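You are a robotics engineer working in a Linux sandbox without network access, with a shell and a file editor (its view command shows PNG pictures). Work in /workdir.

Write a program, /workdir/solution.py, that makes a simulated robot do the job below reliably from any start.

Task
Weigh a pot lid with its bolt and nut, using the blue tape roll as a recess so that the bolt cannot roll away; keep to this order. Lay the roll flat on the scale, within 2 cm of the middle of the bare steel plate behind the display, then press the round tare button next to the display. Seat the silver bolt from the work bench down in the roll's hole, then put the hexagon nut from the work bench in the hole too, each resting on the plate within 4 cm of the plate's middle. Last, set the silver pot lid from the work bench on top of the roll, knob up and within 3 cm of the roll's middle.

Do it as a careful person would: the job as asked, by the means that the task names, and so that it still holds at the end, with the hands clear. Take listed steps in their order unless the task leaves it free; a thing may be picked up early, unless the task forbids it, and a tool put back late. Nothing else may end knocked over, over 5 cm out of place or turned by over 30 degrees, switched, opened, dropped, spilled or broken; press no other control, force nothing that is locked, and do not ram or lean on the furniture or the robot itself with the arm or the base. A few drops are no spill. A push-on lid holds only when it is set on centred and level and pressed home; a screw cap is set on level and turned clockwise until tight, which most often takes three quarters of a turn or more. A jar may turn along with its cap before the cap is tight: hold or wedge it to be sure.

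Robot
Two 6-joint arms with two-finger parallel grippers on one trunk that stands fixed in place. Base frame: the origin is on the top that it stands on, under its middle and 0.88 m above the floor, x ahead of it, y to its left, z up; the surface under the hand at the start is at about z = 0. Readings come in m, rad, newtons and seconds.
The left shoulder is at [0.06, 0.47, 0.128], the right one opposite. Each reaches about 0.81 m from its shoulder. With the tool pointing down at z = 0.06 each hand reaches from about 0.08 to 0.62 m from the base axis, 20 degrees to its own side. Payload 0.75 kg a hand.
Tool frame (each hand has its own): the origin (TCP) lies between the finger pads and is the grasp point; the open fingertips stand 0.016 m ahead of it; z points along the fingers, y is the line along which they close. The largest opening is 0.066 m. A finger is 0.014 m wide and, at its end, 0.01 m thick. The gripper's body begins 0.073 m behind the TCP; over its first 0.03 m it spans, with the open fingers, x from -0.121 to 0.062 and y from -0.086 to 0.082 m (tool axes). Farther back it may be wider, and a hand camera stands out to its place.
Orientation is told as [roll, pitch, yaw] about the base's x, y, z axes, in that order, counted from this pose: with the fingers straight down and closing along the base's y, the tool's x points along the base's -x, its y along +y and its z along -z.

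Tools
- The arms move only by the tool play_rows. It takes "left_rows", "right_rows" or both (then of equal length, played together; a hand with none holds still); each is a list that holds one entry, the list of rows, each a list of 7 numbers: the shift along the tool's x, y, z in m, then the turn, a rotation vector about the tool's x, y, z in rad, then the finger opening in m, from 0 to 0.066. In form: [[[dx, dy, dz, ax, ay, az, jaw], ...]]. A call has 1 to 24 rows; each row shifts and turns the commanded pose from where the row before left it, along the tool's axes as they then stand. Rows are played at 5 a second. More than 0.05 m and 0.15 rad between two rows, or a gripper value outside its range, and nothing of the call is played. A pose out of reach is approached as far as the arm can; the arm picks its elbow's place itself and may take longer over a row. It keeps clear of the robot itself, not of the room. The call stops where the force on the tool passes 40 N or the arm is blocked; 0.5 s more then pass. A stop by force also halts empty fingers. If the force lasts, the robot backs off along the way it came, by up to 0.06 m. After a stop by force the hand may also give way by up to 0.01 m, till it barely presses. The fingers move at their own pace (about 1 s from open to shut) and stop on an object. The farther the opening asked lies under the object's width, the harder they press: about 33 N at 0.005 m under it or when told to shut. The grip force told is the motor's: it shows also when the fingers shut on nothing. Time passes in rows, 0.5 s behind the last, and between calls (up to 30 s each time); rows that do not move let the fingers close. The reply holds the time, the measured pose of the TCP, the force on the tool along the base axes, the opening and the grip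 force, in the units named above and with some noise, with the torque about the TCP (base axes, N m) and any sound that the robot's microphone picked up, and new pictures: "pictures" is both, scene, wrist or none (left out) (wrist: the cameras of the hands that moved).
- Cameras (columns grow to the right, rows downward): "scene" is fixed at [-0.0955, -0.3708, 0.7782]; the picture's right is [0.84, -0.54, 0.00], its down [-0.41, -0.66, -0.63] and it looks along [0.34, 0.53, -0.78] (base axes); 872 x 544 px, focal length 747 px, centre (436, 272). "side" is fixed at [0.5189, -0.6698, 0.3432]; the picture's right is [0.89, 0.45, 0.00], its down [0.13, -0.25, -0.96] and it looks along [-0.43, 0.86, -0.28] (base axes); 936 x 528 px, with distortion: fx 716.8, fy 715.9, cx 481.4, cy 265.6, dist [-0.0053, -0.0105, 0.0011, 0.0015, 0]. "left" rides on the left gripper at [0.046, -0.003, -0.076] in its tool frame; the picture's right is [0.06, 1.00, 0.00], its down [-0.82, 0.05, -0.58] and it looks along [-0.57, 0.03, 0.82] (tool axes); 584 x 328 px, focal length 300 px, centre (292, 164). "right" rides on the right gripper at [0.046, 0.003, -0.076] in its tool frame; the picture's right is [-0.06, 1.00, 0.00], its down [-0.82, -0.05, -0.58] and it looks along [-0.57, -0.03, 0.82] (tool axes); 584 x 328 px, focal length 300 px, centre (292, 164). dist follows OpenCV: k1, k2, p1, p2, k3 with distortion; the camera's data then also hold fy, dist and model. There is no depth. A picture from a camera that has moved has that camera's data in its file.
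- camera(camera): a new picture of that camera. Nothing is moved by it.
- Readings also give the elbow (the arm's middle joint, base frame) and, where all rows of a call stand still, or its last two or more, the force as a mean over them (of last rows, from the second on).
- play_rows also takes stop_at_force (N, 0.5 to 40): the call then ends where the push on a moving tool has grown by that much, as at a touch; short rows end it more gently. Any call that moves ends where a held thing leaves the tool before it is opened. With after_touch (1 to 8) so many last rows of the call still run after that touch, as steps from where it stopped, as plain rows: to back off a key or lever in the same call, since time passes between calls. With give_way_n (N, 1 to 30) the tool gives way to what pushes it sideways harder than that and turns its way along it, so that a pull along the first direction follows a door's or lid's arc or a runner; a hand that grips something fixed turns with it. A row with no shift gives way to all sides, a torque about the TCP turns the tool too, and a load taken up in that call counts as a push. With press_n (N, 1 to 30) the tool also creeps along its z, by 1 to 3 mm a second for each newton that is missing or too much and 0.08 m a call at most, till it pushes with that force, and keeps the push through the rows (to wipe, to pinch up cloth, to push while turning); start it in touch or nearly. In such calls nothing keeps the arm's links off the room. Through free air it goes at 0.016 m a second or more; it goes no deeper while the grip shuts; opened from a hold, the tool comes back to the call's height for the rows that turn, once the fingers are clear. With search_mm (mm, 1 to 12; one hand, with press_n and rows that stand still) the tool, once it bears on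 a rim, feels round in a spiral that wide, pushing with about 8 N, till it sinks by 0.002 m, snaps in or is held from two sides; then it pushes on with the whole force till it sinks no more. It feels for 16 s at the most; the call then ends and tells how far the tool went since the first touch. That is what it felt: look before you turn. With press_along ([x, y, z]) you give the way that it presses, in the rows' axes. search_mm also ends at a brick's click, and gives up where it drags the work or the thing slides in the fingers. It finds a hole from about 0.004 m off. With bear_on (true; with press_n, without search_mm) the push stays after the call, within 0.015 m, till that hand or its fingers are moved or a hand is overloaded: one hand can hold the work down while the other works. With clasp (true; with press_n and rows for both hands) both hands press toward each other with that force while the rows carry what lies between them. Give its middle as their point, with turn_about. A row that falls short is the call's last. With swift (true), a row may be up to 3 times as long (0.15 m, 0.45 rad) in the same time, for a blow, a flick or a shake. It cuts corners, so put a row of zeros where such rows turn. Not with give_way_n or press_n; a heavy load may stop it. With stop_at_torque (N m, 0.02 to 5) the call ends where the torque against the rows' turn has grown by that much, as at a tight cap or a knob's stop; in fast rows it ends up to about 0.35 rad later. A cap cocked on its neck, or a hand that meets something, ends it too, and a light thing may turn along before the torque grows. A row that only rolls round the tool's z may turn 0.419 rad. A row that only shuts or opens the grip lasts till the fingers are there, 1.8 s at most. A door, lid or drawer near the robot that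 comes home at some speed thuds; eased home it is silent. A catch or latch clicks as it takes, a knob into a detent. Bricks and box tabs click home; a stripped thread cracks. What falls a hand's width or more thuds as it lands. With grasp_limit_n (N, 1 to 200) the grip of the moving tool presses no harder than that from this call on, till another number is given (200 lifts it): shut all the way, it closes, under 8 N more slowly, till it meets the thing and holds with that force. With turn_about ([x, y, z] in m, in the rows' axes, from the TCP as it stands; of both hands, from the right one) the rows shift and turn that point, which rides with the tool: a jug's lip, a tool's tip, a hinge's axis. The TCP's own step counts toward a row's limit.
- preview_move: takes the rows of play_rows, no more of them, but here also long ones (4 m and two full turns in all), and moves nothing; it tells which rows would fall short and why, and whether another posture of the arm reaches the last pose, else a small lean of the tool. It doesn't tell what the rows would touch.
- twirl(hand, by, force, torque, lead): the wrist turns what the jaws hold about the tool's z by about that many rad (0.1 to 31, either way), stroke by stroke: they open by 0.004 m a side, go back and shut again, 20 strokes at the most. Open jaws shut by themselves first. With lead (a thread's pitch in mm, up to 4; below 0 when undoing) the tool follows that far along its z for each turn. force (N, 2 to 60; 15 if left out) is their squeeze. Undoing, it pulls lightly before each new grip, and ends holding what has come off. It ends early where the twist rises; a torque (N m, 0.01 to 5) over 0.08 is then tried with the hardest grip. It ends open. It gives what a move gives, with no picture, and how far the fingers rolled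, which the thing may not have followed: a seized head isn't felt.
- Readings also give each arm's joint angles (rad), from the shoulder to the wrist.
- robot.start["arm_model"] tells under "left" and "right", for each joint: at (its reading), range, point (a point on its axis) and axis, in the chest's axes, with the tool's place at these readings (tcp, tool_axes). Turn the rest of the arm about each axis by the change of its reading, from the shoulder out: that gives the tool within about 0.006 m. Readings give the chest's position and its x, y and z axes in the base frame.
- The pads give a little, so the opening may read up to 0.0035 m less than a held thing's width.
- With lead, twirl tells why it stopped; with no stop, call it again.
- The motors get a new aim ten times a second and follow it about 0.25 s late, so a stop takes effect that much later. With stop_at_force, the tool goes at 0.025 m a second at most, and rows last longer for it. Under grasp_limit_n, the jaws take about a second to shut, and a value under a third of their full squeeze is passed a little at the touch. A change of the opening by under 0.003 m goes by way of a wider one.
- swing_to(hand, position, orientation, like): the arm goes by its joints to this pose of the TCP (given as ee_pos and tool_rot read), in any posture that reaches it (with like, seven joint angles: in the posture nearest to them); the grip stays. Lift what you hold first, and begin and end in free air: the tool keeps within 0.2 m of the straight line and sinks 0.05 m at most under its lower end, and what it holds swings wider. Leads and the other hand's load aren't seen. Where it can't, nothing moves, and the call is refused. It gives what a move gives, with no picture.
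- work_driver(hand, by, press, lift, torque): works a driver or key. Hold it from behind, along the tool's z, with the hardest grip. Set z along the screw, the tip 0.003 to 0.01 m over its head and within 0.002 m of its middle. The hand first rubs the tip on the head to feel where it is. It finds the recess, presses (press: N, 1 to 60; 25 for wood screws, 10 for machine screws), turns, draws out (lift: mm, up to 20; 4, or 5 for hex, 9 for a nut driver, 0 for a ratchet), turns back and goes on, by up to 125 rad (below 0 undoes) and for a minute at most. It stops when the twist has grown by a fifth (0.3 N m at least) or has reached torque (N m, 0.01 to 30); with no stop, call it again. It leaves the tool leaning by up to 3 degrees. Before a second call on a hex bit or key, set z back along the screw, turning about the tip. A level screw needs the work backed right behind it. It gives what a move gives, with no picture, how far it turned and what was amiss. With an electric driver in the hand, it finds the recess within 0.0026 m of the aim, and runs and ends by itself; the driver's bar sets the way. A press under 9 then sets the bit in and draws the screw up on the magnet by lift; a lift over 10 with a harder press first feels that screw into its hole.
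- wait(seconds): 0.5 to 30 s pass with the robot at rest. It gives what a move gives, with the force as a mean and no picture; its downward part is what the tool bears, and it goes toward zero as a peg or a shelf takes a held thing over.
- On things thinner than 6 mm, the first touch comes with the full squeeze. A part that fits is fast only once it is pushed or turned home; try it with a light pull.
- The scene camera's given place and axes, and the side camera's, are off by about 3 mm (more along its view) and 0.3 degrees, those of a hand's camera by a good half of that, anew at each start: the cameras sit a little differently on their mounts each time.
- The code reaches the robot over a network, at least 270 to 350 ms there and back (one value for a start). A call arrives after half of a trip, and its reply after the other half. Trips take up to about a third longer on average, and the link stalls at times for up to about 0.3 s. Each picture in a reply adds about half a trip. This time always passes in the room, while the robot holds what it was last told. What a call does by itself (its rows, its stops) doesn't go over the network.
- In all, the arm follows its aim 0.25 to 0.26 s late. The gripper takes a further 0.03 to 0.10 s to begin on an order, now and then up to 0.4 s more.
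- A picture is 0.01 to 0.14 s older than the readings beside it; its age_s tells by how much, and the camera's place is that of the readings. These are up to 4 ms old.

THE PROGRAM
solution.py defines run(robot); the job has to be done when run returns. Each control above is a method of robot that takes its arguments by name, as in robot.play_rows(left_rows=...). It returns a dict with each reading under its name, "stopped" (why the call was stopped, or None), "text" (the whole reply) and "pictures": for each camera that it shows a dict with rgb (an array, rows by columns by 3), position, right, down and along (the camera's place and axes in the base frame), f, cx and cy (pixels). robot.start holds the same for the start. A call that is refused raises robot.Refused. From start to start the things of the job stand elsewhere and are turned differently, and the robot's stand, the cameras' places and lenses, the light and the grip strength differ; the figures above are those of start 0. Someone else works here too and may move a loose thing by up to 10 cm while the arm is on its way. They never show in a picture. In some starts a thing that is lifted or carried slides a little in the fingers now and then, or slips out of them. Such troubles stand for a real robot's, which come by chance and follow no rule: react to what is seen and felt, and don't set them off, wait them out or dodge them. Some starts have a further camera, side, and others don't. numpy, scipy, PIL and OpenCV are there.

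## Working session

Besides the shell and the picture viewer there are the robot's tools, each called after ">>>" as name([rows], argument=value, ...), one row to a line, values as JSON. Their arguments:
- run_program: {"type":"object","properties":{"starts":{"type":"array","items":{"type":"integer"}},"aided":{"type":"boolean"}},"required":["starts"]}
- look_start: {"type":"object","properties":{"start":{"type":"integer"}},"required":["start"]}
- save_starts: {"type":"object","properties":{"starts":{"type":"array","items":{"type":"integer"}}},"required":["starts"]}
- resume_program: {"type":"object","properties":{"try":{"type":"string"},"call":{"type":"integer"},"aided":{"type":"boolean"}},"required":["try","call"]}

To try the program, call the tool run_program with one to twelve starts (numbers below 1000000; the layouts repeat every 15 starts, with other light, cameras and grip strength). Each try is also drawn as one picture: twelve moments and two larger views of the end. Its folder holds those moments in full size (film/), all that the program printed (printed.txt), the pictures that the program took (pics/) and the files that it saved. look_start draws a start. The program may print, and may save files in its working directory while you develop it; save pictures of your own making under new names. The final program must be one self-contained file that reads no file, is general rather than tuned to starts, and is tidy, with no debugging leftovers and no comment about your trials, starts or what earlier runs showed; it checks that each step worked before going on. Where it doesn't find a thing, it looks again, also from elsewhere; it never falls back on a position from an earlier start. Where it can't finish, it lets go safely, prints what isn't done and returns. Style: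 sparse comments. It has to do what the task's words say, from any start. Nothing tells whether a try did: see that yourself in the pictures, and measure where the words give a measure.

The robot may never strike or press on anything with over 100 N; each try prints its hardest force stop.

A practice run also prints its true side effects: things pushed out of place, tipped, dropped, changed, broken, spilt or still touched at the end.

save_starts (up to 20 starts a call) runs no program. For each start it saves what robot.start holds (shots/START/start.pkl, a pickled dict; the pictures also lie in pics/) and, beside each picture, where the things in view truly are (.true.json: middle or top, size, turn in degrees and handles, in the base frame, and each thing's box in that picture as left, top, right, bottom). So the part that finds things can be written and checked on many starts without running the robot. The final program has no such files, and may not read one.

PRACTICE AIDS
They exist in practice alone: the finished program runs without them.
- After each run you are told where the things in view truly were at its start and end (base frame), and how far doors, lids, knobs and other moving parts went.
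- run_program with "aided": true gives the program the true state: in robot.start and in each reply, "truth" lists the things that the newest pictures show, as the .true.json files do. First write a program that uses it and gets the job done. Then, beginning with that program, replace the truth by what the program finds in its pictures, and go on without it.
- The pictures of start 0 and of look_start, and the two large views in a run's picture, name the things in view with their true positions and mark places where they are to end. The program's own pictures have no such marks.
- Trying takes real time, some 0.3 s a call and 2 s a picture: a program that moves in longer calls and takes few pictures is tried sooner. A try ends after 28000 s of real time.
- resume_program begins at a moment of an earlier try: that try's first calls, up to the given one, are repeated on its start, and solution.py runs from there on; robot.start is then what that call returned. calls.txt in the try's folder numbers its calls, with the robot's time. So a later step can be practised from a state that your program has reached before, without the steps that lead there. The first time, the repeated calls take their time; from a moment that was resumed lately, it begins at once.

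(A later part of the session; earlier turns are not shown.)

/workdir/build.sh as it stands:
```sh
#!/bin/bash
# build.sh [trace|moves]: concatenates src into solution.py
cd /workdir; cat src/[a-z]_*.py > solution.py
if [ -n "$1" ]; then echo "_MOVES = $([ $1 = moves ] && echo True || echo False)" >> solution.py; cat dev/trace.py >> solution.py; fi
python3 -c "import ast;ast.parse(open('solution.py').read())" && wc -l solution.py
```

```bash
cd /workdir; cut -c1-230 runs/014_start34/trace.txt | sed -n '28,120p'
```

```text
70 reads_zero V16 -> True
70 tare  -> None
72 spot V17 bolt -> M0([193.8 -229.1 -0.5 y5 t0] m0.77 l1.00) true [192.3 -229.9 0.5 y3 t0] t0
72 in_place roll 0.005 -> True true [323.3 -80.9 18.5 y-60 t0] t0
72 in_place bolt -> False true [192.3 -229.9 0.5 y3 t0] t0
72 plan bolt False -> ((right bolt [-3.0 0.0 18.0 y0 lean0]) 0.0295 False) true [192.3 -229.9 0.5 y3 t0] t0
75 follow V18 bolt -> [194.1 -228.8 -0.4 y4 t0] M0([194.1 -228.8 -0.4 y4 t0] m0.75 l1.00) true [192.3 -229.9 0.5 y3 t0] t0
80   lower [191.2 -229.0 18.0 y4 lean0] (0.03 0.015 0.006) -> True err [ 0.1 -0.3 -0.3]
81 pick (right bolt [-3.0 0.0 18.0 y0 lean0]) 0.0295 -> None grip [-4.0 0.0 15.9 y0 lean0] o8.5 true [192.3 -229.9 0.5 y4 t0] t0
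   STOP 82 stopped in row 6 (right hand): the held thing left the tool; the commanded pose is now the measured one
82 place  !! it slipped out of the fingers
bolt: it slipped out of the fingers
89 spot V19 bolt -> M0([195.6 -233.6 -0.8 y-4 t0] m0.76 l1.00) true [195.3 -234.9 -1.5 y-9 t0] t60
89 follow V19 scale -> [307.8 -83.6 -0.8 y179 t0] M0([307.8 -83.6 -0.8 y179 t0] m0.80 l1.00) true [305.3 -80.9 0.0 y0 t0] t0
89 follow V19 roll -> None M0([323.2 -80.2 17.8 y-0 t0] m0.00 l0.00) true [323.3 -80.9 18.5 y-60 t0] t0
91 spot V20 roll -> M0([323.3 -79.9 17.8 y-0 t0] m0.96 l1.00) true [323.3 -80.9 18.5 y-60 t0] t0
91 in_place roll 0.005 -> True true [323.3 -80.9 18.5 y-60 t0] t0
91 in_place bolt -> False true [195.3 -234.9 -1.5 y-9 t0] t60
91 plan bolt False -> ((right bolt [-3.0 0.0 18.0 y0 lean0]) 0.0295 False) true [195.3 -234.9 -1.5 y-9 t0] t60
94 follow V21 bolt -> [197.5 -233.1 -0.5 y-5 t0] M0([197.5 -233.1 -0.5 y-5 t0] m0.75 l1.00) true [195.3 -234.9 -1.5 y-9 t0] t60
99   lower [194.5 -232.9 18.0 y-5 lean0] (0.03 0.015 0.006) -> True err [0.1 0.2 0.5]
100 pick (right bolt [-3.0 0.0 18.0 y0 lean0]) 0.0295 -> None grip [-3.1 0.0 17.3 y0 lean0] o8.3 true [195.3 -234.9 -1.5 y-8 t0] t60
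103 follow V22 roll -> [323.3 -78.9 18.2 y-0 t1] M0([323.3 -78.9 18.2 y-0 t1] m0.86 l1.00) true [323.3 -80.9 18.5 y-60 t0] t0
107   lower [318.0 -72.6 35.3 y26 lean0] (0.034 0.022 0.013) -> True err [-0.3 -0.1  4.9]
111   touch 0.014 0.0025 -> True at [318.0 -71.7 35.7 y26 lean0] o8.3
111 set_down [320.7 -71.3 18.0 y26 t0] -> True grip [-3.1 0.0 17.3 y0 lean0] o8.3
113 place  -> None
116 follow V23 roll -> [323.1 -80.3 17.9 y-0 t1] M0([323.1 -80.3 17.9 y-0 t1] m0.95 l1.00) true [323.3 -80.9 18.5 y-60 t0] t0
116 spot V23 bolt -> M0([319.5 -69.5 18.6 y26 t0] m0.65 l0.78) true [320.3 -72.9 16.5 y22 t0] t60
116 follow V23 scale -> [304.8 -80.5 0.5 y-1 t0] M0([304.8 -80.5 0.5 y-1 t0] m0.93 l1.00) true [305.3 -80.9 0.0 y0 t0] t0
116 follow V23 roll -> [323.1 -80.3 17.9 y-0 t1] M0([323.1 -80.3 17.9 y-0 t1] m0.95 l1.00) true [323.3 -80.9 18.5 y-60 t0] t0
116 in_place roll 0.005 -> True true [323.3 -80.9 18.5 y-60 t0] t0
116 in_place bolt -> True true [320.3 -72.9 16.5 y22 t0] t60
120 follow V24 lid -> [350.6 118.6 2.2 y-0 t0] M0([350.6 118.6 2.2 y-0 t0] m0.91 l1.00) true [350.3 120.1 0.0 y-90 t0] t0
120 spot V24 nut -> M0([232.6 140.5 1.6 y31 t0] m0.85 l1.00) true [232.3 140.1 0.0 y150 t0] t0
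120 in_place roll 0.005 -> True true [323.3 -80.9 18.5 y-60 t0] t0
120 in_place nut -> False true [232.3 140.1 0.0 y150 t0] t0
120 plan nut False -> ((left nut [-3.3 5.6 18.7 y-60 lean24]) 0.032 False) true [232.3 140.1 0.0 y150 t0] t0
123 follow V25 nut -> [233.0 140.7 0.7 y33 t0] M0([233.0 140.7 0.7 y33 t0] m0.83 l1.00) true [232.3 140.1 0.0 y150 t0] t0
128   lower [227.2 143.7 18.7 y-27 lean24] (0.03 0.015 0.006) -> True err [-0.1  0.3 -0.6]
129 pick (left nut [-3.3 5.6 18.7 y-60 lean24]) 0.032 -> None grip [-3.5 6.1 17.5 y-60 lean24] o15.5 true [233.3 141.1 0.0 y153 t0] t0
132 follow V26 roll -> [324.8 -80.3 17.7 y-0 t0] M0([324.8 -80.3 17.7 y-0 t0] m0.81 l1.00) true [323.3 -80.9 18.5 y-60 t0] t0
136   lower [331.9 -84.8 35.5 y-60 lean24] (0.034 0.022 0.013) -> True err [0.5 0.4 4.6]
140   touch 0.014 0.0025 -> True at [332.5 -85.7 35.7 y-60 lean24] o15.5
140 set_down [335.4 -90.9 18.0 y0 t0] -> True grip [-3.5 6.1 17.5 y-60 lean24] o15.5
142 place  -> None
146 follow V27 roll -> [323.3 -79.8 18.0 y-0 t0] M0([323.3 -79.8 18.0 y-0 t0] m0.95 l1.00) true [323.3 -80.9 18.5 y-60 t0] t0
146 follow V27 bolt -> [320.0 -69.6 18.8 y26 t0] M0([320.0 -69.6 18.8 y26 t0] m0.63 l0.70) true [320.3 -72.9 16.5 y22 t0] t60
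146 spot V27 nut -> M0([336.5 -91.7 18.1 y-0 t0] m0.65 l0.70) true [336.3 -92.9 18.0 y120 t0] t0
146 follow V27 scale -> [304.9 -79.9 0.4 y-1 t0] M0([304.9 -79.9 0.4 y-1 t0] m0.96 l1.00) true [305.3 -80.9 0.0 y0 t0] t0
146 follow V27 roll -> [323.3 -79.8 18.0 y-0 t0] M0([323.3 -79.8 18.0 y-0 t0] m0.95 l1.00) true [323.3 -80.9 18.5 y-60 t0] t0
146 in_place roll 0.005 -> True true [323.3 -80.9 18.5 y-60 t0] t0
146 in_place nut -> True true [336.3 -92.9 18.0 y120 t0] t0
151 spot V28 lid -> M0([350.7 120.3 2.3 y0 t0] m0.80 l1.00) true [350.3 120.1 0.0 y-90 t0] t0
151 in_place roll 0.005 -> True true [323.3 -80.9 18.5 y-60 t0] t0
151 in_place lid -> False true [350.3 120.1 0.0 y-90 t0] t0
151 plan lid False -> ((left lid [0.0 6.5 56.7 y-90 lean24]) 0.066 False) true [350.3 120.1 0.0 y-90 t0] t0
154 follow V29 lid -> [351.6 119.3 2.3 y0 t0] M0([351.6 119.3 2.3 y0 t0] m0.63 l1.00) true [350.3 120.1 0.0 y-90 t0] t0
158   lower [351.6 125.8 56.7 y-90 lean24] (0.03 0.015 0.006) -> True err [0.1 0.1 0.1]
159 pick (left lid [0.0 6.5 56.7 y-90 lean24]) 0.066 -> None grip [0.0 6.3 55.2 y-90 lean24] o37.3 true [351.3 120.1 0.0 y-90 t0] t0
   SLIDE 162 metal lid [ 4.  -0.7 23.9  0. ] [89.8 29.3 23.5 16. ] o0.2
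   STOP 162 stopped in row 10 (left hand): the held thing left the tool; the commanded pose is now the measured one
162 place  !! it slipped out of the fingers
lid: it slipped out of the fingers
169 follow V30 roll -> None M0([323.0 -80.4 17.7 y0 t0] m0.51 l1.00) true [323.3 -81.9 18.5 y-60 t0] t0
169 follow V30 bolt -> None M0([320.3 -71.3 18.9 y23 t0] m0.14 l0.68) true [320.3 -72.9 16.5 y22 t0] t60
169 follow V30 nut -> None M0([335.7 -92.0 17.9 y-6 t0] m0.44 l0.73) true [336.3 -92.9 18.0 y120 t0] t0
169 spot V30 lid -> M0([352.1 -4.6 6.3 y0 t11] m0.41 l1.00) true [330.3 9.1 23.0 y-79 t0] t16
171 follow V31 roll -> None M0([323.6 -82.1 17.2 y-0 t0] m0.44 l1.00) true [323.3 -81.9 18.5 y-60 t0] t0
171 follow V31 bolt -> None M0([320.2 -75.3 19.2 y32 t0] m0.05 l0.70) true [320.3 -72.9 16.5 y22 t0] t60
171 follow V31 nut -> None M0([333.0 -92.2 18.2 y1 t0] m0.14 l0.70) true [336.3 -92.9 18.0 y120 t0] t0
171 spot V31 lid -> M0([315.0 -28.7 11.2 y0 t4] m0.39 l1.00) true [330.3 9.1 23.0 y-79 t0] t16
173 follow V32 roll -> None M0([323.1 -80.9 16.9 y0 t0] m0.47 l1.00) true [323.3 -81.9 18.5 y-60 t0] t0
173 follow V32 bolt -> None M0([330.1 -66.6 19.1 y-163 t0] m0.06 l0.50) true [320.3 -72.9 16.5 y22 t0] t60
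173 follow V32 nut -> None M0([332.8 -86.9 17.7 y-2 t0] m0.21 l0.70) true [336.3 -92.9 18.0 y120 t0] t0
173 spot V32 lid -> M0([330.9 2.4 27.1 y-1 t16] m0.73 l1.00) true [330.3 9.1 23.0 y-79 t0] t16
173 follow V32 scale -> [305.2 -79.5 -0.3 y-1 t0] M0([305.2 -79.5 -0.3 y-1 t0] m0.72 l1.00) true [305.3 -80.9 0.0 y0 t0] t0
173 in_place lid -> False true [330.3 9.1 23.0 y-79 t0] t16
173 plan lid True -> ((left lid [0.0 0.0 56.0 y-90 lean0]) 0.066 True) true [330.3 9.1 23.0 y-79 t0] t16
175 follow V33 lid -> [330.6 1.6 26.8 y-1 t16] M0([330.6 1.6 26.8 y-1 t16] m0.69 l1.00) true [330.3 9.1 23.0 y-79 t0] t16
179   lower [332.2 16.9 80.6 y-90 lean16] (0.03 0.015 0.006) -> True err [ 0.1  0.7 -1.6]
180 pick (left lid [0.0 0.0 56.0 y-90 lean0]) 0.066 -> None grip [0.0 1.3 54.4 y-90 lean0] o37.0 true [331.3 9.1 23.0 y-79 t0] t16
   SLIDE 183 metal lid [-1.4 -0.6 25.8 16. ] [-1.4 -0.6 25.7  1. ] o37.0
187   lower [351.6 120.5 54.4 y-90 lean0] (0.034 0.022 0.013) -> True err [0.2 0.4 6.1]
191   touch 0.014 0.0025 -> True at [351.9 120.8 56.7 y-90 lean0] o37.0
191 set_down [351.6 119.3 0.0 y0 t0] -> True grip [0.0 1.3 54.4 y-90 lean0] o37.0
196 spot V34 lid -> M0([351.7 120.6 2.4 y0 t0] m0.78 l1.00) true [351.3 120.1 0.0 y-79 t0] t0
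196 follow V34 scale -> None M0([305.3 -79.1 -0.2 y-1 t0] m0.13 l1.00) true [305.3 -80.9 0.0 y0 t0] t0
198 follow V35 roll -> [323.2 -81.7 17.2 y-0 t0] M0([323.2 -81.7 17.2 y-0 t0] m0.92 l1.00) true [323.3 -81.9 18.5 y-60 t0] t0
198 follow V35 bolt -> None M0([320.2 -69.5 18.7 y23 t0] m0.48 l0.80) true [320.3 -72.9 16.5 y22 t0] t60
198 follow V35 nut -> [335.9 -91.5 18.2 y-1 t0] M0([335.9 -91.5 18.2 y-1 t0] m0.65 l0.80) true [336.3 -92.9 18.0 y120 t0] t0
198 spot V35 scale -> M0([305.2 -80.0 0.3 y-1 t0] m0.84 l1.00) true [305.3 -80.9 0.0 y0 t0] t0
198 follow V34 roll -> None M0([321.7 -82.4 15.6 y-0 t1] m0.52 l1.00) true [323.3 -81.9 18.5 y-60 t0] t0
```

View /workdir/runs/014_start34/film.png

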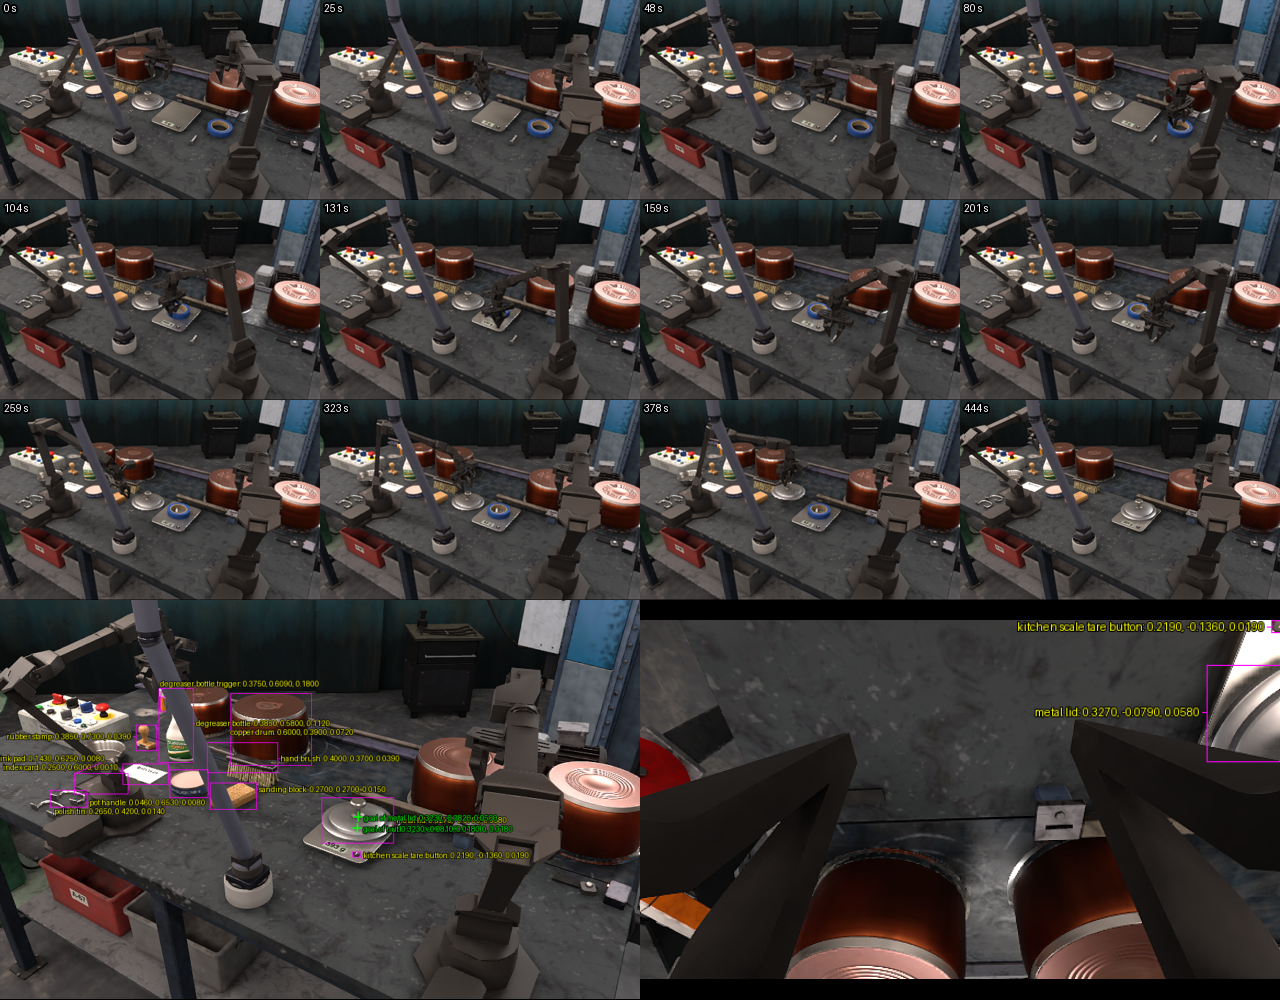

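```bash
cd /workdir && cut -c1-230 runs/014_start34/trace.txt | sed -n '121,170p'; for r in runs/014_*; do echo $r; grep -h "plan " $r/trace.txt | cut -c1-90; done
```

```text
200 follow V36 bolt -> [320.7 -71.1 18.2 y26 t0] M0([320.7 -71.1 18.2 y26 t0] m0.66 l0.85) true [320.3 -72.9 16.5 y22 t0] t60
200 follow V36 nut -> [335.9 -91.1 19.1 y-2 t0] M0([335.9 -91.1 19.1 y-2 t0] m0.64 l0.77) true [336.3 -92.9 18.0 y120 t0] t0
200 spot V36 roll -> M0([323.8 -81.7 17.2 y0 t0] m0.93 l1.00) true [323.3 -81.9 18.5 y-60 t0] t0
200 in_place roll 0.005 -> True true [323.3 -81.9 18.5 y-60 t0] t0
200 in_place lid -> False true [351.3 120.1 0.0 y-79 t0] t0
200 plan lid False -> ((left lid [0.0 6.5 56.7 y-90 lean24]) 0.066 False) true [351.3 120.1 0.0 y-79 t0] t0
203 follow V37 lid -> [353.0 119.4 2.7 y0 t0] M0([353.0 119.4 2.7 y0 t0] m0.60 l1.00) true [351.3 120.1 0.0 y-79 t0] t0
207   lower [353.0 125.9 56.7 y-90 lean24] (0.03 0.015 0.006) -> True err [0.  0.1 1. ]
208 pick (left lid [0.0 6.5 56.7 y-90 lean24]) 0.066 -> None grip [0.0 5.9 56.9 y-90 lean24] o37.2 true [352.3 119.1 0.0 y-79 t0] t0
   SLIDE 211 metal lid [ 5.2 -0.8 26.   1. ] [22.4  4.2 56.7  0. ] o38.2
   STOP 212 stopped in row 2 (left hand): the held thing left the tool; the commanded pose is now the measured one
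212 lower [322.3 -76.0 83.9 y-75 lean24] (0.034 0.022 0.013) !! it slipped out of the fingers
212 set_down [323.8 -81.7 27.0 y15 t0] !! it slipped out of the fingers
212 place  !! it slipped out of the fingers
lid: it slipped out of the fingers
219 follow V38 roll -> None M0([313.8 -79.5 17.7 y0 t0] m0.05 l0.00) true [323.3 -81.9 18.5 y-60 t0] t0
219 follow V38 bolt -> None M0([327.3 -72.7 18.1 y36 t0] m0.14 l0.46) true [320.3 -72.9 16.5 y22 t0] t60
219 follow V38 nut -> None M0([335.7 -92.2 19.0 y-2 t0] m0.28 l0.70) true [336.3 -92.9 18.0 y120 t0] t0
219 spot V38 lid -> M0([326.9 -78.9 28.4 y-0 t0] m0.72 l1.00) true [327.3 -78.9 27.0 y-62 t0] t0
219 follow V38 scale -> [306.3 -80.2 0.2 y-1 t0] M0([306.3 -80.2 0.2 y-1 t0] m0.75 l1.00) true [305.3 -80.9 0.0 y0 t0] t0
219 in_place lid -> True true [327.3 -78.9 27.0 y-62 t0] t0
Done.
END calls 220 time 444 real 813
runs/014_start28
28 plan roll False -> ((right roll [-45.4 12.2 21.0 y75 lean0]) 0.0375 False) true [331.0 
72 plan bolt False -> ((right bolt [-3.0 0.0 18.0 y0 lean0]) 0.0295 False) true [213.0 -19
101 plan nut False -> ((left nut [-4.4 0.0 18.8 y0 lean16]) 0.032 False) true [237.0 179.4
128 plan lid False -> ((left lid [0.0 4.4 56.8 y-90 lean16]) 0.066 False) true [350.0 168.
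runs/014_start29
28 plan roll False -> ((right roll [-45.4 12.2 21.0 y75 lean0]) 0.0375 False) true [341.2 
34 plan roll False -> ((right roll [-45.4 12.2 21.0 y75 lean0]) 0.0375 False) true [289.2 
78 plan bolt False -> ((right bolt [4.8 0.0 17.9 y0 lean8]) 0.0295 False) true [210.2 -232
107 plan nut False -> ((left nut [-1.1 1.9 18.5 y-60 lean8]) 0.032 False) true [236.2 214.
133 plan lid False -> ((left lid [0.0 4.4 56.8 y-90 lean16]) 0.066 False) true [355.2 167.
runs/014_start30
28 plan roll False -> ((right roll [-45.4 -12.2 21.0 y105 lean0]) 0.0375 False) true [342.
71 plan bolt False -> ((right bolt [4.8 0.0 17.9 y0 lean8]) 0.0295 False) true [230.0 -146
101 plan nut False -> ((left nut [-4.4 0.0 18.8 y0 lean16]) 0.032 False) true [239.0 223.7
128 plan lid False -> ((left lid [0.0 0.0 56.0 y-90 lean0]) 0.066 False) true [352.0 219.7
runs/014_start31
28 plan roll False -> ((right roll [-45.4 12.2 21.0 y75 lean0]) 0.0375 False) true [323.7 
73 plan bolt False -> ((right bolt [-3.0 0.0 18.0 y0 lean0]) 0.0295 False) true [173.7 -26
100 plan nut False -> ((right nut [0.6 2.2 18.5 y75 lean8]) 0.032 False) true [199.7 21.0 
128 plan lid False -> ((left lid [0.0 6.5 56.7 y-90 lean24]) 0.066 False) true [341.7 114.
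runs/014_start32
28 plan roll False -> ((right roll [-40.7 23.5 21.0 y60 lean0]) 0.0375 False) true [314.6 
72 plan bolt False -> ((right bolt [-0.8 -0.0 18.6 y-180 lean8]) 0.0295 False) true [194.6
101 plan nut False -> ((left nut [2.2 3.8 18.8 y-120 lean16]) 0.032 False) true [243.6 94.
126 plan lid False -> ((left lid [0.0 4.4 56.8 y-90 lean16]) 0.066 False) true [353.6 170.
runs/014_start33
28 plan roll False -> ((right roll [-45.4 12.2 21.0 y75 lean0]) 0.0375 False) true [325.8 
70 plan bolt False -> ((right bolt [-0.8 -0.0 18.6 y-180 lean8]) 0.0295 False) true [196.8
99 plan nut False -> ((left nut [-2.2 3.8 18.8 y-60 lean16]) 0.032 False) true [222.8 166.
126 plan lid False -> ((left lid [0.0 4.4 56.8 y-90 lean16]) 0.066 False) true [353.8 171.
runs/014_start34
28 plan roll False -> ((right roll [-45.4 12.2 21.0 y75 lean0]) 0.0375 False) true [324.3 
72 plan bolt False -> ((right bolt [-3.0 0.0 18.0 y0 lean0]) 0.0295 False) true [192.3 -22
91 plan bolt False -> ((right bolt [-3.0 0.0 18.0 y0 lean0]) 0.0295 False) true [195.3 -23
120 plan nut False -> ((left nut [-3.3 5.6 18.7 y-60 lean24]) 0.032 False) true [232.3 140
151 plan lid False -> ((left lid [0.0 6.5 56.7 y-90 lean24]) 0.066 False) true [350.3 120.
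173 plan lid True -> ((left lid [0.0 0.0 56.0 y-90 lean0]) 0.066 True) true [330.3 9.1 23.
200 plan lid False -> ((left lid [0.0 6.5 56.7 y-90 lean24]) 0.066 False) true [351.3 120.
runs/014_start35
28 plan roll False -> ((right roll [-33.2 33.2 21.0 y45 lean0]) 0.0375 False) true [321.5 
70 plan bolt False -> ((right bolt [-0.8 -0.0 18.6 y-180 lean8]) 0.0295 False) true [193.5
97 plan nut False -> ((left nut [2.2 3.8 18.8 y-120 lean16]) 0.032 False) true [203.5 74.0
127 plan lid False -> ((left lid [-5.6 3.3 56.7 y-30 lean24]) 0.066 False) true [376.5 159
```

```bash
cd /workdir && ./build.sh trace && cat >> solution.py <<'EOF'
_NOSIDE=0.5
_DROPS={'bolt':[(.055,.085),(.02,.06),(.0,.05)],'nut':[(.055,.08),(.01,.055),(0,.03)]}
EOF
```

```text
1412 solution.py
```

>>> run_program(starts=[36,37,38,39,40,41,42,43], aided=true)

```text
start 36: the program ran to its end; ended at 1392 s after 693 calls; force stops 0; side effects: none; picture: runs/015_start36/film.png
truly, at the start (base frame, m): masking tape middle [0.33, -0.269, 0.013], turned 7.0 degrees; kitchen scale pan top [0.323, -0.081, 0.018], turned -90.0 degrees; kitchen scale tare button middle [0.219, -0.136, 0.019], slid to -0.0 (shut 0.0, open 0.002); bolt middle [0.198, -0.281, 0.009], turned 109.0 degrees; nut middle [0.215, 0.056, 0.004], turned 32.0 degrees; metal lid middle [0.372, 0.115, 0.031], turned -1.0 degrees; kitchen scale middle [0.305, -0.081, 0.009], turned -90.0 degrees; sanding block middle [0.27, 0.27, 0.015], turned -10.0 degrees; copper drum middle [0.588, -0.239, 0.072], turned -70.0 degrees; hand brush middle [0.4, 0.37, 0.039], turned -87.0 degrees; polish tin middle [0.265, 0.42, 0.014], turned -80.0 degrees
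truly, at the end (base frame, m): masking tape middle [0.315, -0.048, 0.04], turned -105.0 degrees; kitchen scale pan top [0.318, -0.052, 0.018], turned -83.0 degrees; kitchen scale tare button middle [0.222, -0.12, 0.019], slid to -0.0 (shut 0.0, open 0.002); bolt middle [0.321, -0.018, 0.024], turned -143.0 degrees; nut middle [0.292, -0.024, 0.022], turned 130.0 degrees; metal lid middle [0.372, 0.116, 0.031], turned -1.0 degrees; degreaser bottle trigger middle [0.375, 0.609, 0.18], turned to -0.0 degrees (shut 0.0, open 20.0); polish tin middle [0.265, 0.42, 0.014], turned -80.0 degrees; degreaser bottle middle [0.385, 0.58, 0.112], turned -70.0 degrees; hand brush middle [0.4, 0.37, 0.039], turned -87.0 degrees; sanding block middle [0.27, 0.27, 0.015], turned -10.0 degrees; index card middle [0.25, 0.6, 0.001], turned -86.0 degrees; ink pad middle [0.143, 0.625, 0.008], turned 0.0 degrees; pot handle middle [0.046, 0.653, 0.008], turned -81.0 degrees; copper drum middle [0.6, 0.39, 0.072], turned -90.0 degrees; pot handle middle [-0.018, 0.649, 0.008], turned -90.0 degrees
truly, parts that move: kitchen scale tare button slides from 0 (shut) to 2 (open) mm: -0 at the start, -0 to 2 on the way, -0 at the end; degreaser bottle trigger turns from 0 (shut) to 20 (open) degrees: -0 at the start, -0 to -0 on the way, -0 at the end
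CAMERAS scene right left
DROP bolt at 81 mm
bolt: dropped on purpose
DROP bolt at 35 mm
bolt: dropped on purpose
DROP bolt at 12 mm
bolt: dropped on purpose
bolt: the fingers met something
DROP nut at 58 mm
nut: dropped on purpose
DROP nut at 43 mm
nut: dropped on purpose
nut: the fingers met something
nut: the fingers met something
DROP nut at 21 mm
nut: dropped on purpose
nut: the fingers met something
roll: it has been displaced
Stopped: the roll could not be put in its place. Not done: nut in the roll, lid on the roll.
END calls 693 time 1392 real 2287

start 37: the program ran to its end; ended at 719 s after 319 calls; force stops 0; side effects: none; picture: runs/015_start37/film.png
truly, at the start (base frame, m): masking tape middle [0.34, -0.21, 0.013], turned -90.0 degrees; kitchen scale pan top [0.323, -0.031, 0.018], turned -90.0 degrees; kitchen scale tare button middle [0.219, -0.086, 0.019], slid to -0.0 (shut 0.0, open 0.002); bolt middle [0.231, -0.164, 0.009], turned -71.0 degrees; nut middle [0.211, 0.169, 0.004], turned -101.0 degrees; metal lid middle [0.35, 0.17, 0.031], turned -90.0 degrees; kitchen scale middle [0.305, -0.031, 0.009], turned -90.0 degrees; copper drum middle [0.588, -0.189, 0.072], turned -70.0 degrees; sanding block middle [0.27, 0.32, 0.015], turned -10.0 degrees; hand brush middle [0.4, 0.42, 0.039], turned -87.0 degrees
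truly, at the end (base frame, m): masking tape middle [0.32, -0.03, 0.031], turned -90.0 degrees; kitchen scale pan top [0.323, -0.031, 0.018], turned -90.0 degrees; kitchen scale tare button middle [0.219, -0.086, 0.019], slid to -0.0 (shut 0.0, open 0.002); bolt middle [0.313, -0.022, 0.024], turned -155.0 degrees; nut middle [0.317, -0.003, 0.022], turned -24.0 degrees; metal lid middle [0.32, -0.029, 0.058], turned -76.0 degrees; polish tin middle [0.265, 0.47, 0.014], turned -80.0 degrees; sanding block middle [0.27, 0.32, 0.015], turned -10.0 degrees; hand brush middle [0.4, 0.42, 0.039], turned -87.0 degrees; degreaser bottle trigger middle [0.375, 0.659, 0.18], turned to -0.0 degrees (shut 0.0, open 20.0); degreaser bottle middle [0.385, 0.63, 0.112], turned -70.0 degrees; index card middle [0.25, 0.65, 0.001], turned -86.0 degrees; ink pad middle [0.143, 0.675, 0.008], turned 0.0 degrees; copper drum middle [0.6, 0.44, 0.072], turned -90.0 degrees; pot handle middle [0.046, 0.703, 0.008], turned -81.0 degrees; copper drum middle [0.62, -0.508, 0.072], turned -20.0 degrees
truly, parts that move: kitchen scale tare button slides from 0 (shut) to 2 (open) mm: -0 at the start, -0 to 2 on the way, -0 at the end; degreaser bottle trigger turns from 0 (shut) to 20 (open) degrees: -0 at the start, -0 to -0 on the way, -0 at the end
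CAMERAS scene right left
DROP bolt at 62 mm
bolt: dropped on purpose
DROP bolt at 27 mm
bolt: dropped on purpose
DROP bolt at 15 mm
bolt: dropped on purpose
DROP nut at 66 mm
nut: dropped on purpose
DROP nut at 53 mm
nut: dropped on purpose
Done.
END calls 319 time 719 real 1302

start 38: the program ran to its end; ended at 557 s after 253 calls; force stops 0; side effects: none; picture: runs/015_start38/film.png
truly, at the start (base frame, m): masking tape middle [0.325, -0.176, 0.013], turned 85.0 degrees; kitchen scale pan top [0.323, 0.019, 0.018], turned -90.0 degrees; kitchen scale tare button middle [0.219, -0.036, 0.019], slid to -0.0 (shut 0.0, open 0.002); bolt middle [0.199, -0.139, 0.009], turned 7.0 degrees; nut middle [0.197, 0.189, 0.004], turned 179.0 degrees; metal lid middle [0.35, 0.22, 0.031], turned -90.0 degrees; kitchen scale middle [0.305, 0.019, 0.009], turned -90.0 degrees; copper drum middle [0.588, -0.139, 0.072], turned -70.0 degrees; sanding block middle [0.27, 0.37, 0.015], turned -10.0 degrees; hand brush middle [0.4, 0.47, 0.039], turned -87.0 degrees; copper drum middle [0.62, -0.458, 0.072], turned -20.0 degrees
truly, at the end (base frame, m): masking tape middle [0.323, 0.021, 0.031], turned 105.0 degrees; kitchen scale pan top [0.323, 0.018, 0.018], turned -90.0 degrees; kitchen scale tare button middle [0.219, -0.037, 0.019], slid to -0.0 (shut 0.0, open 0.002); bolt middle [0.335, 0.019, 0.024], turned 45.0 degrees; nut middle [0.31, 0.039, 0.022], turned -176.0 degrees; metal lid middle [0.322, 0.021, 0.058], turned -90.0 degrees; sanding block middle [0.27, 0.37, 0.015], turned -10.0 degrees; hand brush middle [0.4, 0.47, 0.039], turned -87.0 degrees; polish tin middle [0.265, 0.52, 0.014], turned -80.0 degrees; degreaser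 bottle middle [0.385, 0.68, 0.112], turned -70.0 degrees; index card middle [0.25, 0.7, 0.001], turned -86.0 degrees; ink pad middle [0.143, 0.725, 0.008], turned 0.0 degrees; copper drum middle [0.6, 0.49, 0.072], turned -90.0 degrees; copper drum middle [0.62, -0.458, 0.072], turned -20.0 degrees
truly, parts that move: kitchen scale tare button slides from 0 (shut) to 2 (open) mm: -0 at the start, -0 to 2 on the way, -0 at the end; degreaser bottle trigger turns from 0 (shut) to 20 (open) degrees: -0 at the start, -0 to -0 on the way, -0 at the end
CAMERAS scene right left
DROP bolt at 62 mm
bolt: dropped on purpose
DROP bolt at 47 mm
bolt: dropped on purpose
DROP nut at 73 mm
nut: dropped on purpose
DROP nut at 47 mm
nut: dropped on purpose
DROP nut at 7 mm
nut: dropped on purpose
Done.
END calls 253 time 557 real 1038

start 39: the program ran to its end; ended at 792 s after 233 calls; force stops 0; side effects: none; picture: runs/015_start39/film.png
truly, at the start (base frame, m): masking tape middle [0.339, -0.249, 0.013], turned -163.0 degrees; kitchen scale pan top [0.323, -0.031, 0.018], turned -90.0 degrees; kitchen scale tare button middle [0.219, -0.086, 0.019], slid to -0.0 (shut 0.0, open 0.002); bolt middle [0.197, -0.246, 0.009], turned 164.0 degrees; nut middle [0.235, 0.084, 0.004], turned 128.0 degrees; metal lid middle [0.35, 0.17, 0.031], turned -90.0 degrees; kitchen scale middle [0.305, -0.031, 0.009], turned -90.0 degrees; copper drum middle [0.588, -0.189, 0.072], turned -70.0 degrees; sanding block middle [0.27, 0.32, 0.015], turned -10.0 degrees; copper drum middle [0.62, -0.508, 0.072], turned -20.0 degrees; hand brush middle [0.4, 0.42, 0.039], turned -87.0 degrees
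truly, at the end (base frame, m): masking tape middle [0.321, -0.031, 0.031], turned -161.0 degrees; kitchen scale pan top [0.323, -0.031, 0.018], turned -90.0 degrees; kitchen scale tare button middle [0.219, -0.086, 0.019], slid to -0.0 (shut 0.0, open 0.002); bolt middle [0.325, -0.058, 0.046], turned -42.0 degrees; nut middle [0.235, 0.084, 0.004], turned 128.0 degrees; metal lid middle [0.35, 0.17, 0.031], turned -90.0 degrees; polish tin middle [0.265, 0.47, 0.014], turned -80.0 degrees; sanding block middle [0.27, 0.32, 0.015], turned -10.0 degrees; hand brush middle [0.4, 0.42, 0.039], turned -87.0 degrees; copper drum middle [0.6, 0.44, 0.072], turned -90.0 degrees; copper drum middle [0.62, -0.508, 0.072], turned -20.0 degrees
truly, parts that move: kitchen scale tare button slides from 0 (shut) to 2 (open) mm: -0 at the start, -0 to 2 on the way, -0 at the end
CAMERAS scene right left side
DROP bolt at 76 mm
bolt: dropped on purpose
DROP bolt at 34 mm
bolt: dropped on purpose
DROP bolt at 37 mm
bolt: dropped on purpose
bolt: it is no longer there
bolt: it is no longer there
bolt: it is no longer there
bolt: it is no longer there
bolt: it is no longer there
bolt: it is no longer there
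bolt: it is no longer there
Stopped: the bolt could not be put in its place. Not done: bolt in the roll, nut in the roll, lid on the roll.
END calls 233 time 792 real 1577

start 40: the program ran to its end; ended at 684 s after 289 calls; force stops 0; side effects: none; picture: runs/015_start40/film.png
truly, at the start (base frame, m): masking tape middle [0.329, -0.281, 0.013], turned -35.0 degrees; kitchen scale pan top [0.323, -0.081, 0.018], turned -90.0 degrees; kitchen scale tare button middle [0.219, -0.136, 0.019], slid to -0.0 (shut 0.0, open 0.002); bolt middle [0.195, -0.213, 0.009], turned -157.0 degrees; nut middle [0.238, 0.069, 0.004], turned -44.0 degrees; metal lid middle [0.35, 0.12, 0.031], turned -90.0 degrees; degreaser bottle trigger middle [0.375, 0.609, 0.18], turned to -0.0 degrees (shut 0.0, open 20.0); degreaser bottle middle [0.385, 0.58, 0.112], turned -70.0 degrees; hand brush middle [0.4, 0.37, 0.039], turned -87.0 degrees; polish tin middle [0.265, 0.42, 0.014], turned -80.0 degrees; copper drum middle [0.6, 0.39, 0.072], turned -90.0 degrees; index card middle [0.25, 0.6, 0.001], turned -86.0 degrees; sanding block middle [0.27, 0.27, 0.015], turned -10.0 degrees; rubber stamp middle [0.385, 0.73, 0.039], turned -90.0 degrees; small copper drum middle [0.61, 0.69, 0.06], turned -50.0 degrees; copper drum middle [0.588, -0.239, 0.072], turned -70.0 degrees
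truly, at the end (base frame, m): masking tape middle [0.323, -0.081, 0.031], turned -31.0 degrees; kitchen scale pan top [0.323, -0.081, 0.018], turned -90.0 degrees; kitchen scale tare button middle [0.219, -0.136, 0.019], slid to -0.0 (shut 0.0, open 0.002); bolt middle [0.334, -0.086, 0.026], turned 39.0 degrees; nut middle [0.313, -0.077, 0.026], turned 96.0 degrees; metal lid middle [0.322, -0.085, 0.058], turned -90.0 degrees; degreaser bottle trigger middle [0.375, 0.609, 0.18], turned to -0.0 degrees (shut 0.0, open 20.0); polish tin middle [0.265, 0.42, 0.014], turned -80.0 degrees; hand brush middle [0.4, 0.37, 0.039], turned -87.0 degrees; degreaser bottle middle [0.385, 0.58, 0.112], turned -70.0 degrees; sanding block middle [0.27, 0.27, 0.015], turned -10.0 degrees; index card middle [0.25, 0.6, 0.001], turned -86.0 degrees; ink pad middle [0.143, 0.625, 0.008], turned 0.0 degrees; pot handle middle [0.046, 0.653, 0.008], turned -81.0 degrees; copper drum middle [0.6, 0.39, 0.072], turned -90.0 degrees; pot handle middle [-0.018, 0.649, 0.008], turned -90.0 degrees
truly, parts that move: kitchen scale tare button slides from 0 (shut) to 2 (open) mm: -0 at the start, -0 to 2 on the way, -0 at the end; degreaser bottle trigger turns from 0 (shut) to 20 (open) degrees: -0 at the start, -0 to -0 on the way, -0 at the end
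CAMERAS scene right left side
DROP bolt at 55 mm
bolt: dropped on purpose
DROP bolt at 44 mm
bolt: dropped on purpose
DROP nut at 67 mm
nut: dropped on purpose
DROP nut at 31 mm
nut: dropped on purpose
DROP nut at 15 mm
nut: dropped on purpose
Done.
END calls 289 time 684 real 1340

start 41: the program ran to its end; ended at 441 s after 205 calls; force stops 0; side effects: none; picture: runs/015_start41/film.png
truly, at the start (base frame, m): masking tape middle [0.327, -0.199, 0.013], turned 63.0 degrees; kitchen scale pan top [0.323, 0.019, 0.018], turned -90.0 degrees; kitchen scale tare button middle [0.219, -0.036, 0.019], slid to -0.0 (shut 0.0, open 0.002); bolt middle [0.206, -0.183, 0.009], turned -109.0 degrees; nut middle [0.239, 0.273, 0.004], turned 150.0 degrees; metal lid middle [0.356, 0.211, 0.031], turned 2.0 degrees; kitchen scale middle [0.305, 0.019, 0.009], turned -90.0 degrees; sanding block middle [0.27, 0.37, 0.015], turned -10.0 degrees; copper drum middle [0.588, -0.139, 0.072], turned -70.0 degrees; hand brush middle [0.4, 0.47, 0.039], turned -87.0 degrees; polish tin middle [0.265, 0.52, 0.014], turned -80.0 degrees; copper drum middle [0.62, -0.458, 0.072], turned -20.0 degrees
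truly, at the end (base frame, m): masking tape middle [0.321, 0.016, 0.031], turned 75.0 degrees; kitchen scale pan top [0.323, 0.019, 0.018], turned -90.0 degrees; kitchen scale tare button middle [0.219, -0.036, 0.019], slid to -0.0 (shut 0.0, open 0.002); bolt middle [0.312, 0.007, 0.026], turned -73.0 degrees; nut middle [0.325, 0.024, 0.022], turned 121.0 degrees; metal lid middle [0.323, 0.015, 0.058], turned 2.0 degrees; sanding block middle [0.27, 0.37, 0.015], turned -10.0 degrees; polish tin middle [0.265, 0.52, 0.014], turned -80.0 degrees; hand brush middle [0.4, 0.47, 0.039], turned -87.0 degrees; degreaser bottle middle [0.385, 0.68, 0.112], turned -70.0 degrees; index card middle [0.25, 0.7, 0.001], turned -86.0 degrees; ink pad middle [0.143, 0.725, 0.008], turned 0.0 degrees; copper drum middle [0.6, 0.49, 0.072], turned -90.0 degrees; copper drum middle [0.62, -0.458, 0.072], turned -20.0 degrees
truly, parts that move: kitchen scale tare button slides from 0 (shut) to 2 (open) mm: -0 at the start, -0 to 2 on the way, -0 at the end
CAMERAS scene right left side
bolt: it slipped out of the fingers
DROP bolt at 31 mm
bolt: dropped on purpose
DROP nut at 64 mm
nut: dropped on purpose
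DROP nut at 34 mm
nut: dropped on purpose
Done.
END calls 205 time 440 real 871

start 42: the program ran to its end; ended at 811 s after 340 calls; force stops 1, the hardest at 40 N; side effects: none; picture: runs/015_start42/film.png
truly, at the start (base frame, m): masking tape middle [0.321, -0.25, 0.013], turned -160.0 degrees; kitchen scale pan top [0.323, -0.081, 0.018], turned -90.0 degrees; kitchen scale tare button middle [0.219, -0.136, 0.019], slid to -0.0 (shut 0.0, open 0.002); bolt middle [0.206, -0.27, 0.009], turned 114.0 degrees; nut middle [0.188, 0.028, 0.004], turned 175.0 degrees; metal lid middle [0.35, 0.12, 0.031], turned -90.0 degrees; kitchen scale middle [0.305, -0.081, 0.009], turned -90.0 degrees; sanding block middle [0.27, 0.27, 0.015], turned -10.0 degrees; copper drum middle [0.588, -0.239, 0.072], turned -70.0 degrees; hand brush middle [0.4, 0.37, 0.039], turned -87.0 degrees; copper drum middle [0.62, -0.558, 0.072], turned -20.0 degrees; polish tin middle [0.265, 0.42, 0.014], turned -80.0 degrees
truly, at the end (base frame, m): masking tape middle [0.225, 0.05, 0.022], turned -58.0 degrees; kitchen scale pan top [0.323, -0.081, 0.018], turned -90.0 degrees; kitchen scale tare button middle [0.219, -0.136, 0.019], slid to -0.0 (shut 0.0, open 0.002); bolt middle [0.344, -0.059, 0.026], turned 63.0 degrees; nut middle [0.18, 0.04, 0.041], turned 111.0 degrees; metal lid middle [0.35, 0.12, 0.031], turned -90.0 degrees; degreaser bottle trigger middle [0.375, 0.609, 0.18], turned to -0.0 degrees (shut 0.0, open 20.0); polish tin middle [0.265, 0.42, 0.014], turned -80.0 degrees; degreaser bottle middle [0.385, 0.58, 0.112], turned -70.0 degrees; hand brush middle [0.4, 0.37, 0.039], turned -87.0 degrees; sanding block middle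 [0.27, 0.27, 0.015], turned -10.0 degrees; index card middle [0.25, 0.6, 0.001], turned -86.0 degrees; copper drum middle [0.6, 0.39, 0.072], turned -90.0 degrees; rubber stamp middle [0.385, 0.73, 0.039], turned -90.0 degrees; steel parts dish middle [0.235, 0.76, 0.021], turned -90.0 degrees; copper drum middle [0.588, -0.239, 0.072], turned -70.0 degrees
truly, parts that move: kitchen scale tare button slides from 0 (shut) to 2 (open) mm: -0 at the start, -0 to 2 on the way, -0 at the end; degreaser bottle trigger turns from 0 (shut) to 20 (open) degrees: -0 at the start, -0 to -0 on the way, -0 at the end; red emergency stop slides from 0 (shut) to 9 (open) mm: 0 at the start, 0 to 0 on the way, 0 at the end
CAMERAS scene right left side
roll: it is no longer there
DROP bolt at 65 mm
bolt: dropped on purpose
DROP bolt at 45 mm
bolt: dropped on purpose
bolt: it is no longer there
bolt: stopped in row 1 (right hand): the force on the tool passed its limit at 40 N (the readings are from after the stop); the commanded pose is now the measured one
DROP bolt at 9 mm
bolt: dropped on purpose
DROP nut at 68 mm
nut: dropped on purpose
DROP nut at 49 mm
nut: dropped on purpose
nut: it is no longer there
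Stopped: the nut was not found. Not done: nut in the roll, lid on the roll.
END calls 340 time 810 real 1574

start 43: the program ran to its end; ended at 630 s after 245 calls; force stops 0; side effects: none; picture: runs/015_start43/film.png
truly, at the start (base frame, m): masking tape middle [0.331, -0.214, 0.013], turned -164.0 degrees; kitchen scale pan top [0.323, -0.031, 0.018], turned -90.0 degrees; kitchen scale tare button middle [0.219, -0.086, 0.019], slid to -0.0 (shut 0.0, open 0.002); bolt middle [0.213, -0.194, 0.009], turned 90.0 degrees; nut middle [0.237, 0.181, 0.004], turned 119.0 degrees; metal lid middle [0.35, 0.17, 0.031], turned -90.0 degrees; kitchen scale middle [0.305, -0.031, 0.009], turned -90.0 degrees; copper drum middle [0.588, -0.189, 0.072], turned -70.0 degrees; sanding block middle [0.27, 0.32, 0.015], turned -10.0 degrees; hand brush middle [0.4, 0.42, 0.039], turned -87.0 degrees; copper drum middle [0.62, -0.508, 0.072], turned -20.0 degrees; polish tin middle [0.265, 0.47, 0.014], turned -80.0 degrees; copper drum middle [0.6, 0.44, 0.072], turned -90.0 degrees
truly, at the end (base frame, m): masking tape middle [0.319, -0.034, 0.031], turned -166.0 degrees; kitchen scale pan top [0.323, -0.031, 0.018], turned -90.0 degrees; kitchen scale tare button middle [0.219, -0.086, 0.019], slid to -0.0 (shut 0.0, open 0.002); bolt middle [0.329, -0.041, 0.023], turned 71.0 degrees; nut middle [0.283, 0.048, 0.022], turned 91.0 degrees; metal lid middle [0.35, 0.17, 0.031], turned -90.0 degrees; polish tin middle [0.265, 0.47, 0.014], turned -80.0 degrees; sanding block middle [0.27, 0.32, 0.015], turned -10.0 degrees; hand brush middle [0.4, 0.42, 0.039], turned -87.0 degrees; degreaser bottle trigger middle [0.375, 0.659, 0.18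], turned to -0.0 degrees (shut 0.0, open 20.0); degreaser bottle middle [0.385, 0.63, 0.112], turned -70.0 degrees; index card middle [0.25, 0.65, 0.001], turned -86.0 degrees; ink pad middle [0.143, 0.675, 0.008], turned 0.0 degrees; copper drum middle [0.6, 0.44, 0.072], turned -90.0 degrees; copper drum middle [0.62, -0.508, 0.072], turned -20.0 degrees
truly, parts that move: kitchen scale tare button slides from 0 (shut) to 2 (open) mm: -0 at the start, -0 to 2 on the way, -0 at the end; degreaser bottle trigger turns from 0 (shut) to 20 (open) degrees: -0 at the start, -0 to -0 on the way, -0 at the end
CAMERAS scene right left side
DROP bolt at 65 mm
bolt: dropped on purpose
DROP bolt at 23 mm
bolt: dropped on purpose
DROP nut at 76 mm
nut: dropped on purpose
nut: it is no longer there
nut: it is no longer there
nut: it is no longer there
nut: it is no longer there
nut: it is no longer there
nut: it is no longer there
nut: it is no longer there
nut: it is no longer there
nut: it is no longer there
nut: it is no longer there
nut: it is no longer there
Stopped: the nut could not be put in its place. Not done: nut in the roll, lid on the roll.
END calls 245 time 630 real 1192
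```

```bash
cd /workdir; grep -n "DROP" runs/015_start43/trace.txt; sed -n '/DROP nut/,$p' runs/015_start43/trace.txt | cut -c1-200 | head -40
```

```text
38:DROP bolt at 65 mm
80:DROP bolt at 23 mm
98:DROP nut at 76 mm
DROP nut at 76 mm
   MOVED 170 nut [0.283, 0.049, 0.07] -> [0.283, 0.048, 0.022] tilt 0
171 place  !! dropped on purpose
nut: dropped on purpose
177 follow V30 roll -> [317.5 -35.3 17.3 y-0 t0] M0([317.5 -35.3 17.3 y-0 t0] m0.91 l1.00) true [316.7 -36.3 18.5 y-166 t0] t0
177 follow V30 lid -> [347.9 167.9 1.8 y-0 t0] M0([347.9 167.9 1.8 y-0 t0] m0.86 l1.00) true [347.7 167.7 0.0 y-90 t0] t0
177 spot V30 nut -> M0([280.3 46.9 19.2 y30 t0] m0.72 l0.88) true [280.7 45.7 18.0 y91 t0] t0
177 follow V30 scale -> [302.8 -32.7 -0.4 y0 t0] M0([302.8 -32.7 -0.4 y0 t0] m0.90 l1.00) true [302.7 -33.3 0.0 y0 t0] t0
177 follow V30 roll -> [317.8 -35.5 16.9 y0 t0] M0([317.8 -35.5 16.9 y0 t0] m0.91 l1.00) true [316.7 -36.3 18.5 y-166 t0] t0
177 in_place roll 0.005 -> True true [316.7 -36.3 18.5 y-166 t0] t0
177 in_place nut -> False true [280.7 45.7 18.0 y91 t0] t0
177 plan nut False -> ((left nut [1.1 1.9 18.5 y-120 lean8]) 0.032 True) true [280.7 45.7 18.0 y91 t0] t0
180 follow V31 nut -> None M0([280.4 47.3 17.6 y29 t0] m0.54 l0.70) true [280.7 45.7 18.0 y91 t0] t0
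180 pick (left nut [1.1 1.9 18.5 y-120 lean8]) 0.032 !! it is no longer there
nut: it is no longer there
183 follow V32 roll -> [316.8 -35.1 17.4 y0 t1] M0([316.8 -35.1 17.4 y0 t1] m0.92 l1.00) true [316.7 -36.3 18.5 y-166 t0] t0
183 follow V32 lid -> None M0([347.5 168.1 1.8 y-0 t0] m0.20 l1.00) true [347.7 167.7 0.0 y-90 t0] t0
183 spot V32 nut -> M0([280.8 47.6 17.9 y30 t0] m0.55 l0.70) true [280.7 45.7 18.0 y91 t0] t0
183 follow V32 scale -> [301.8 -32.5 -0.4 y180 t0] M0([301.8 -32.5 -0.4 y180 t0] m0.71 l1.00) true [302.7 -33.3 0.0 y0 t0] t0
183 follow V32 roll -> [316.8 -35.4 17.1 y0 t1] M0([316.8 -35.4 17.1 y0 t1] m0.92 l1.00) true [316.7 -36.3 18.5 y-166 t0] t0
183 in_place roll 0.005 -> True true [316.7 -36.3 18.5 y-166 t0] t0
183 in_place nut -> False true [280.7 45.7 18.0 y91 t0] t0
183 plan nut False -> ((left nut [1.1 1.9 18.5 y-120 lean8]) 0.032 True) true [280.7 45.7 18.0 y91 t0] t0
186 follow V33 nut -> None M0([280.6 47.0 17.4 y29 t0] m0.53 l0.70) true [280.7 45.7 18.0 y91 t0] t0
186 pick (left nut [1.1 1.9 18.5 y-120 lean8]) 0.032 !! it is no longer there
nut: it is no longer there
189 follow V34 roll -> [317.2 -35.9 17.4 y0 t1] M0([317.2 -35.9 17.4 y0 t1] m0.93 l1.00) true [316.7 -36.3 18.5 y-166 t0] t0
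189 follow V34 lid -> [347.7 167.8 2.2 y0 t0] M0([347.7 167.8 2.2 y0 t0] m0.54 l1.00) true [347.7 167.7 0.0 y-90 t0] t0
189 spot V34 nut -> M0([280.5 47.6 19.2 y32 t0] m0.60 l0.73) true [280.7 45.7 18.0 y91 t0] t0
189 follow V34 scale -> [302.7 -32.6 0.1 y-0 t0] M0([302.7 -32.6 0.1 y-0 t0] m0.71 l1.00) true [302.7 -33.3 0.0 y0 t0] t0
189 follow V34 roll -> [317.2 -35.8 17.4 y0 t1] M0([317.2 -35.8 17.4 y0 t1] m0.93 l1.00) true [316.7 -36.3 18.5 y-166 t0] t0
189 in_place roll 0.005 -> True true [316.7 -36.3 18.5 y-166 t0] t0
189 in_place nut -> False true [280.7 45.7 18.0 y91 t0] t0
189 plan nut False -> ((left nut [1.1 1.9 18.5 y-120 lean8]) 0.032 True) true [280.7 45.7 18.0 y91 t0] t0
192 follow V35 nut -> None M0([280.6 47.3 17.7 y31 t0] m0.55 l0.70) true [280.7 45.7 18.0 y91 t0] t0
192 pick (left nut [1.1 1.9 18.5 y-120 lean8]) 0.032 !! it is no longer there
nut: it is no longer there
195 follow V36 roll -> [317.5 -36.0 16.8 y0 t1] M0([317.5 -36.0 16.8 y0 t1] m0.90 l1.00) true [316.7 -36.3 18.5 y-166 t0] t0
195 follow V36 lid -> [348.1 167.6 1.8 y-0 t0] M0([348.1 167.6 1.8 y-0 t0] m0.85 l1.00) true [347.7 167.7 0.0 y-90 t0] t0
195 spot V36 nut -> M0([280.1 46.9 19.0 y33 t0] m0.73 l0.86) true [280.7 45.7 18.0 y91 t0] t0
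```

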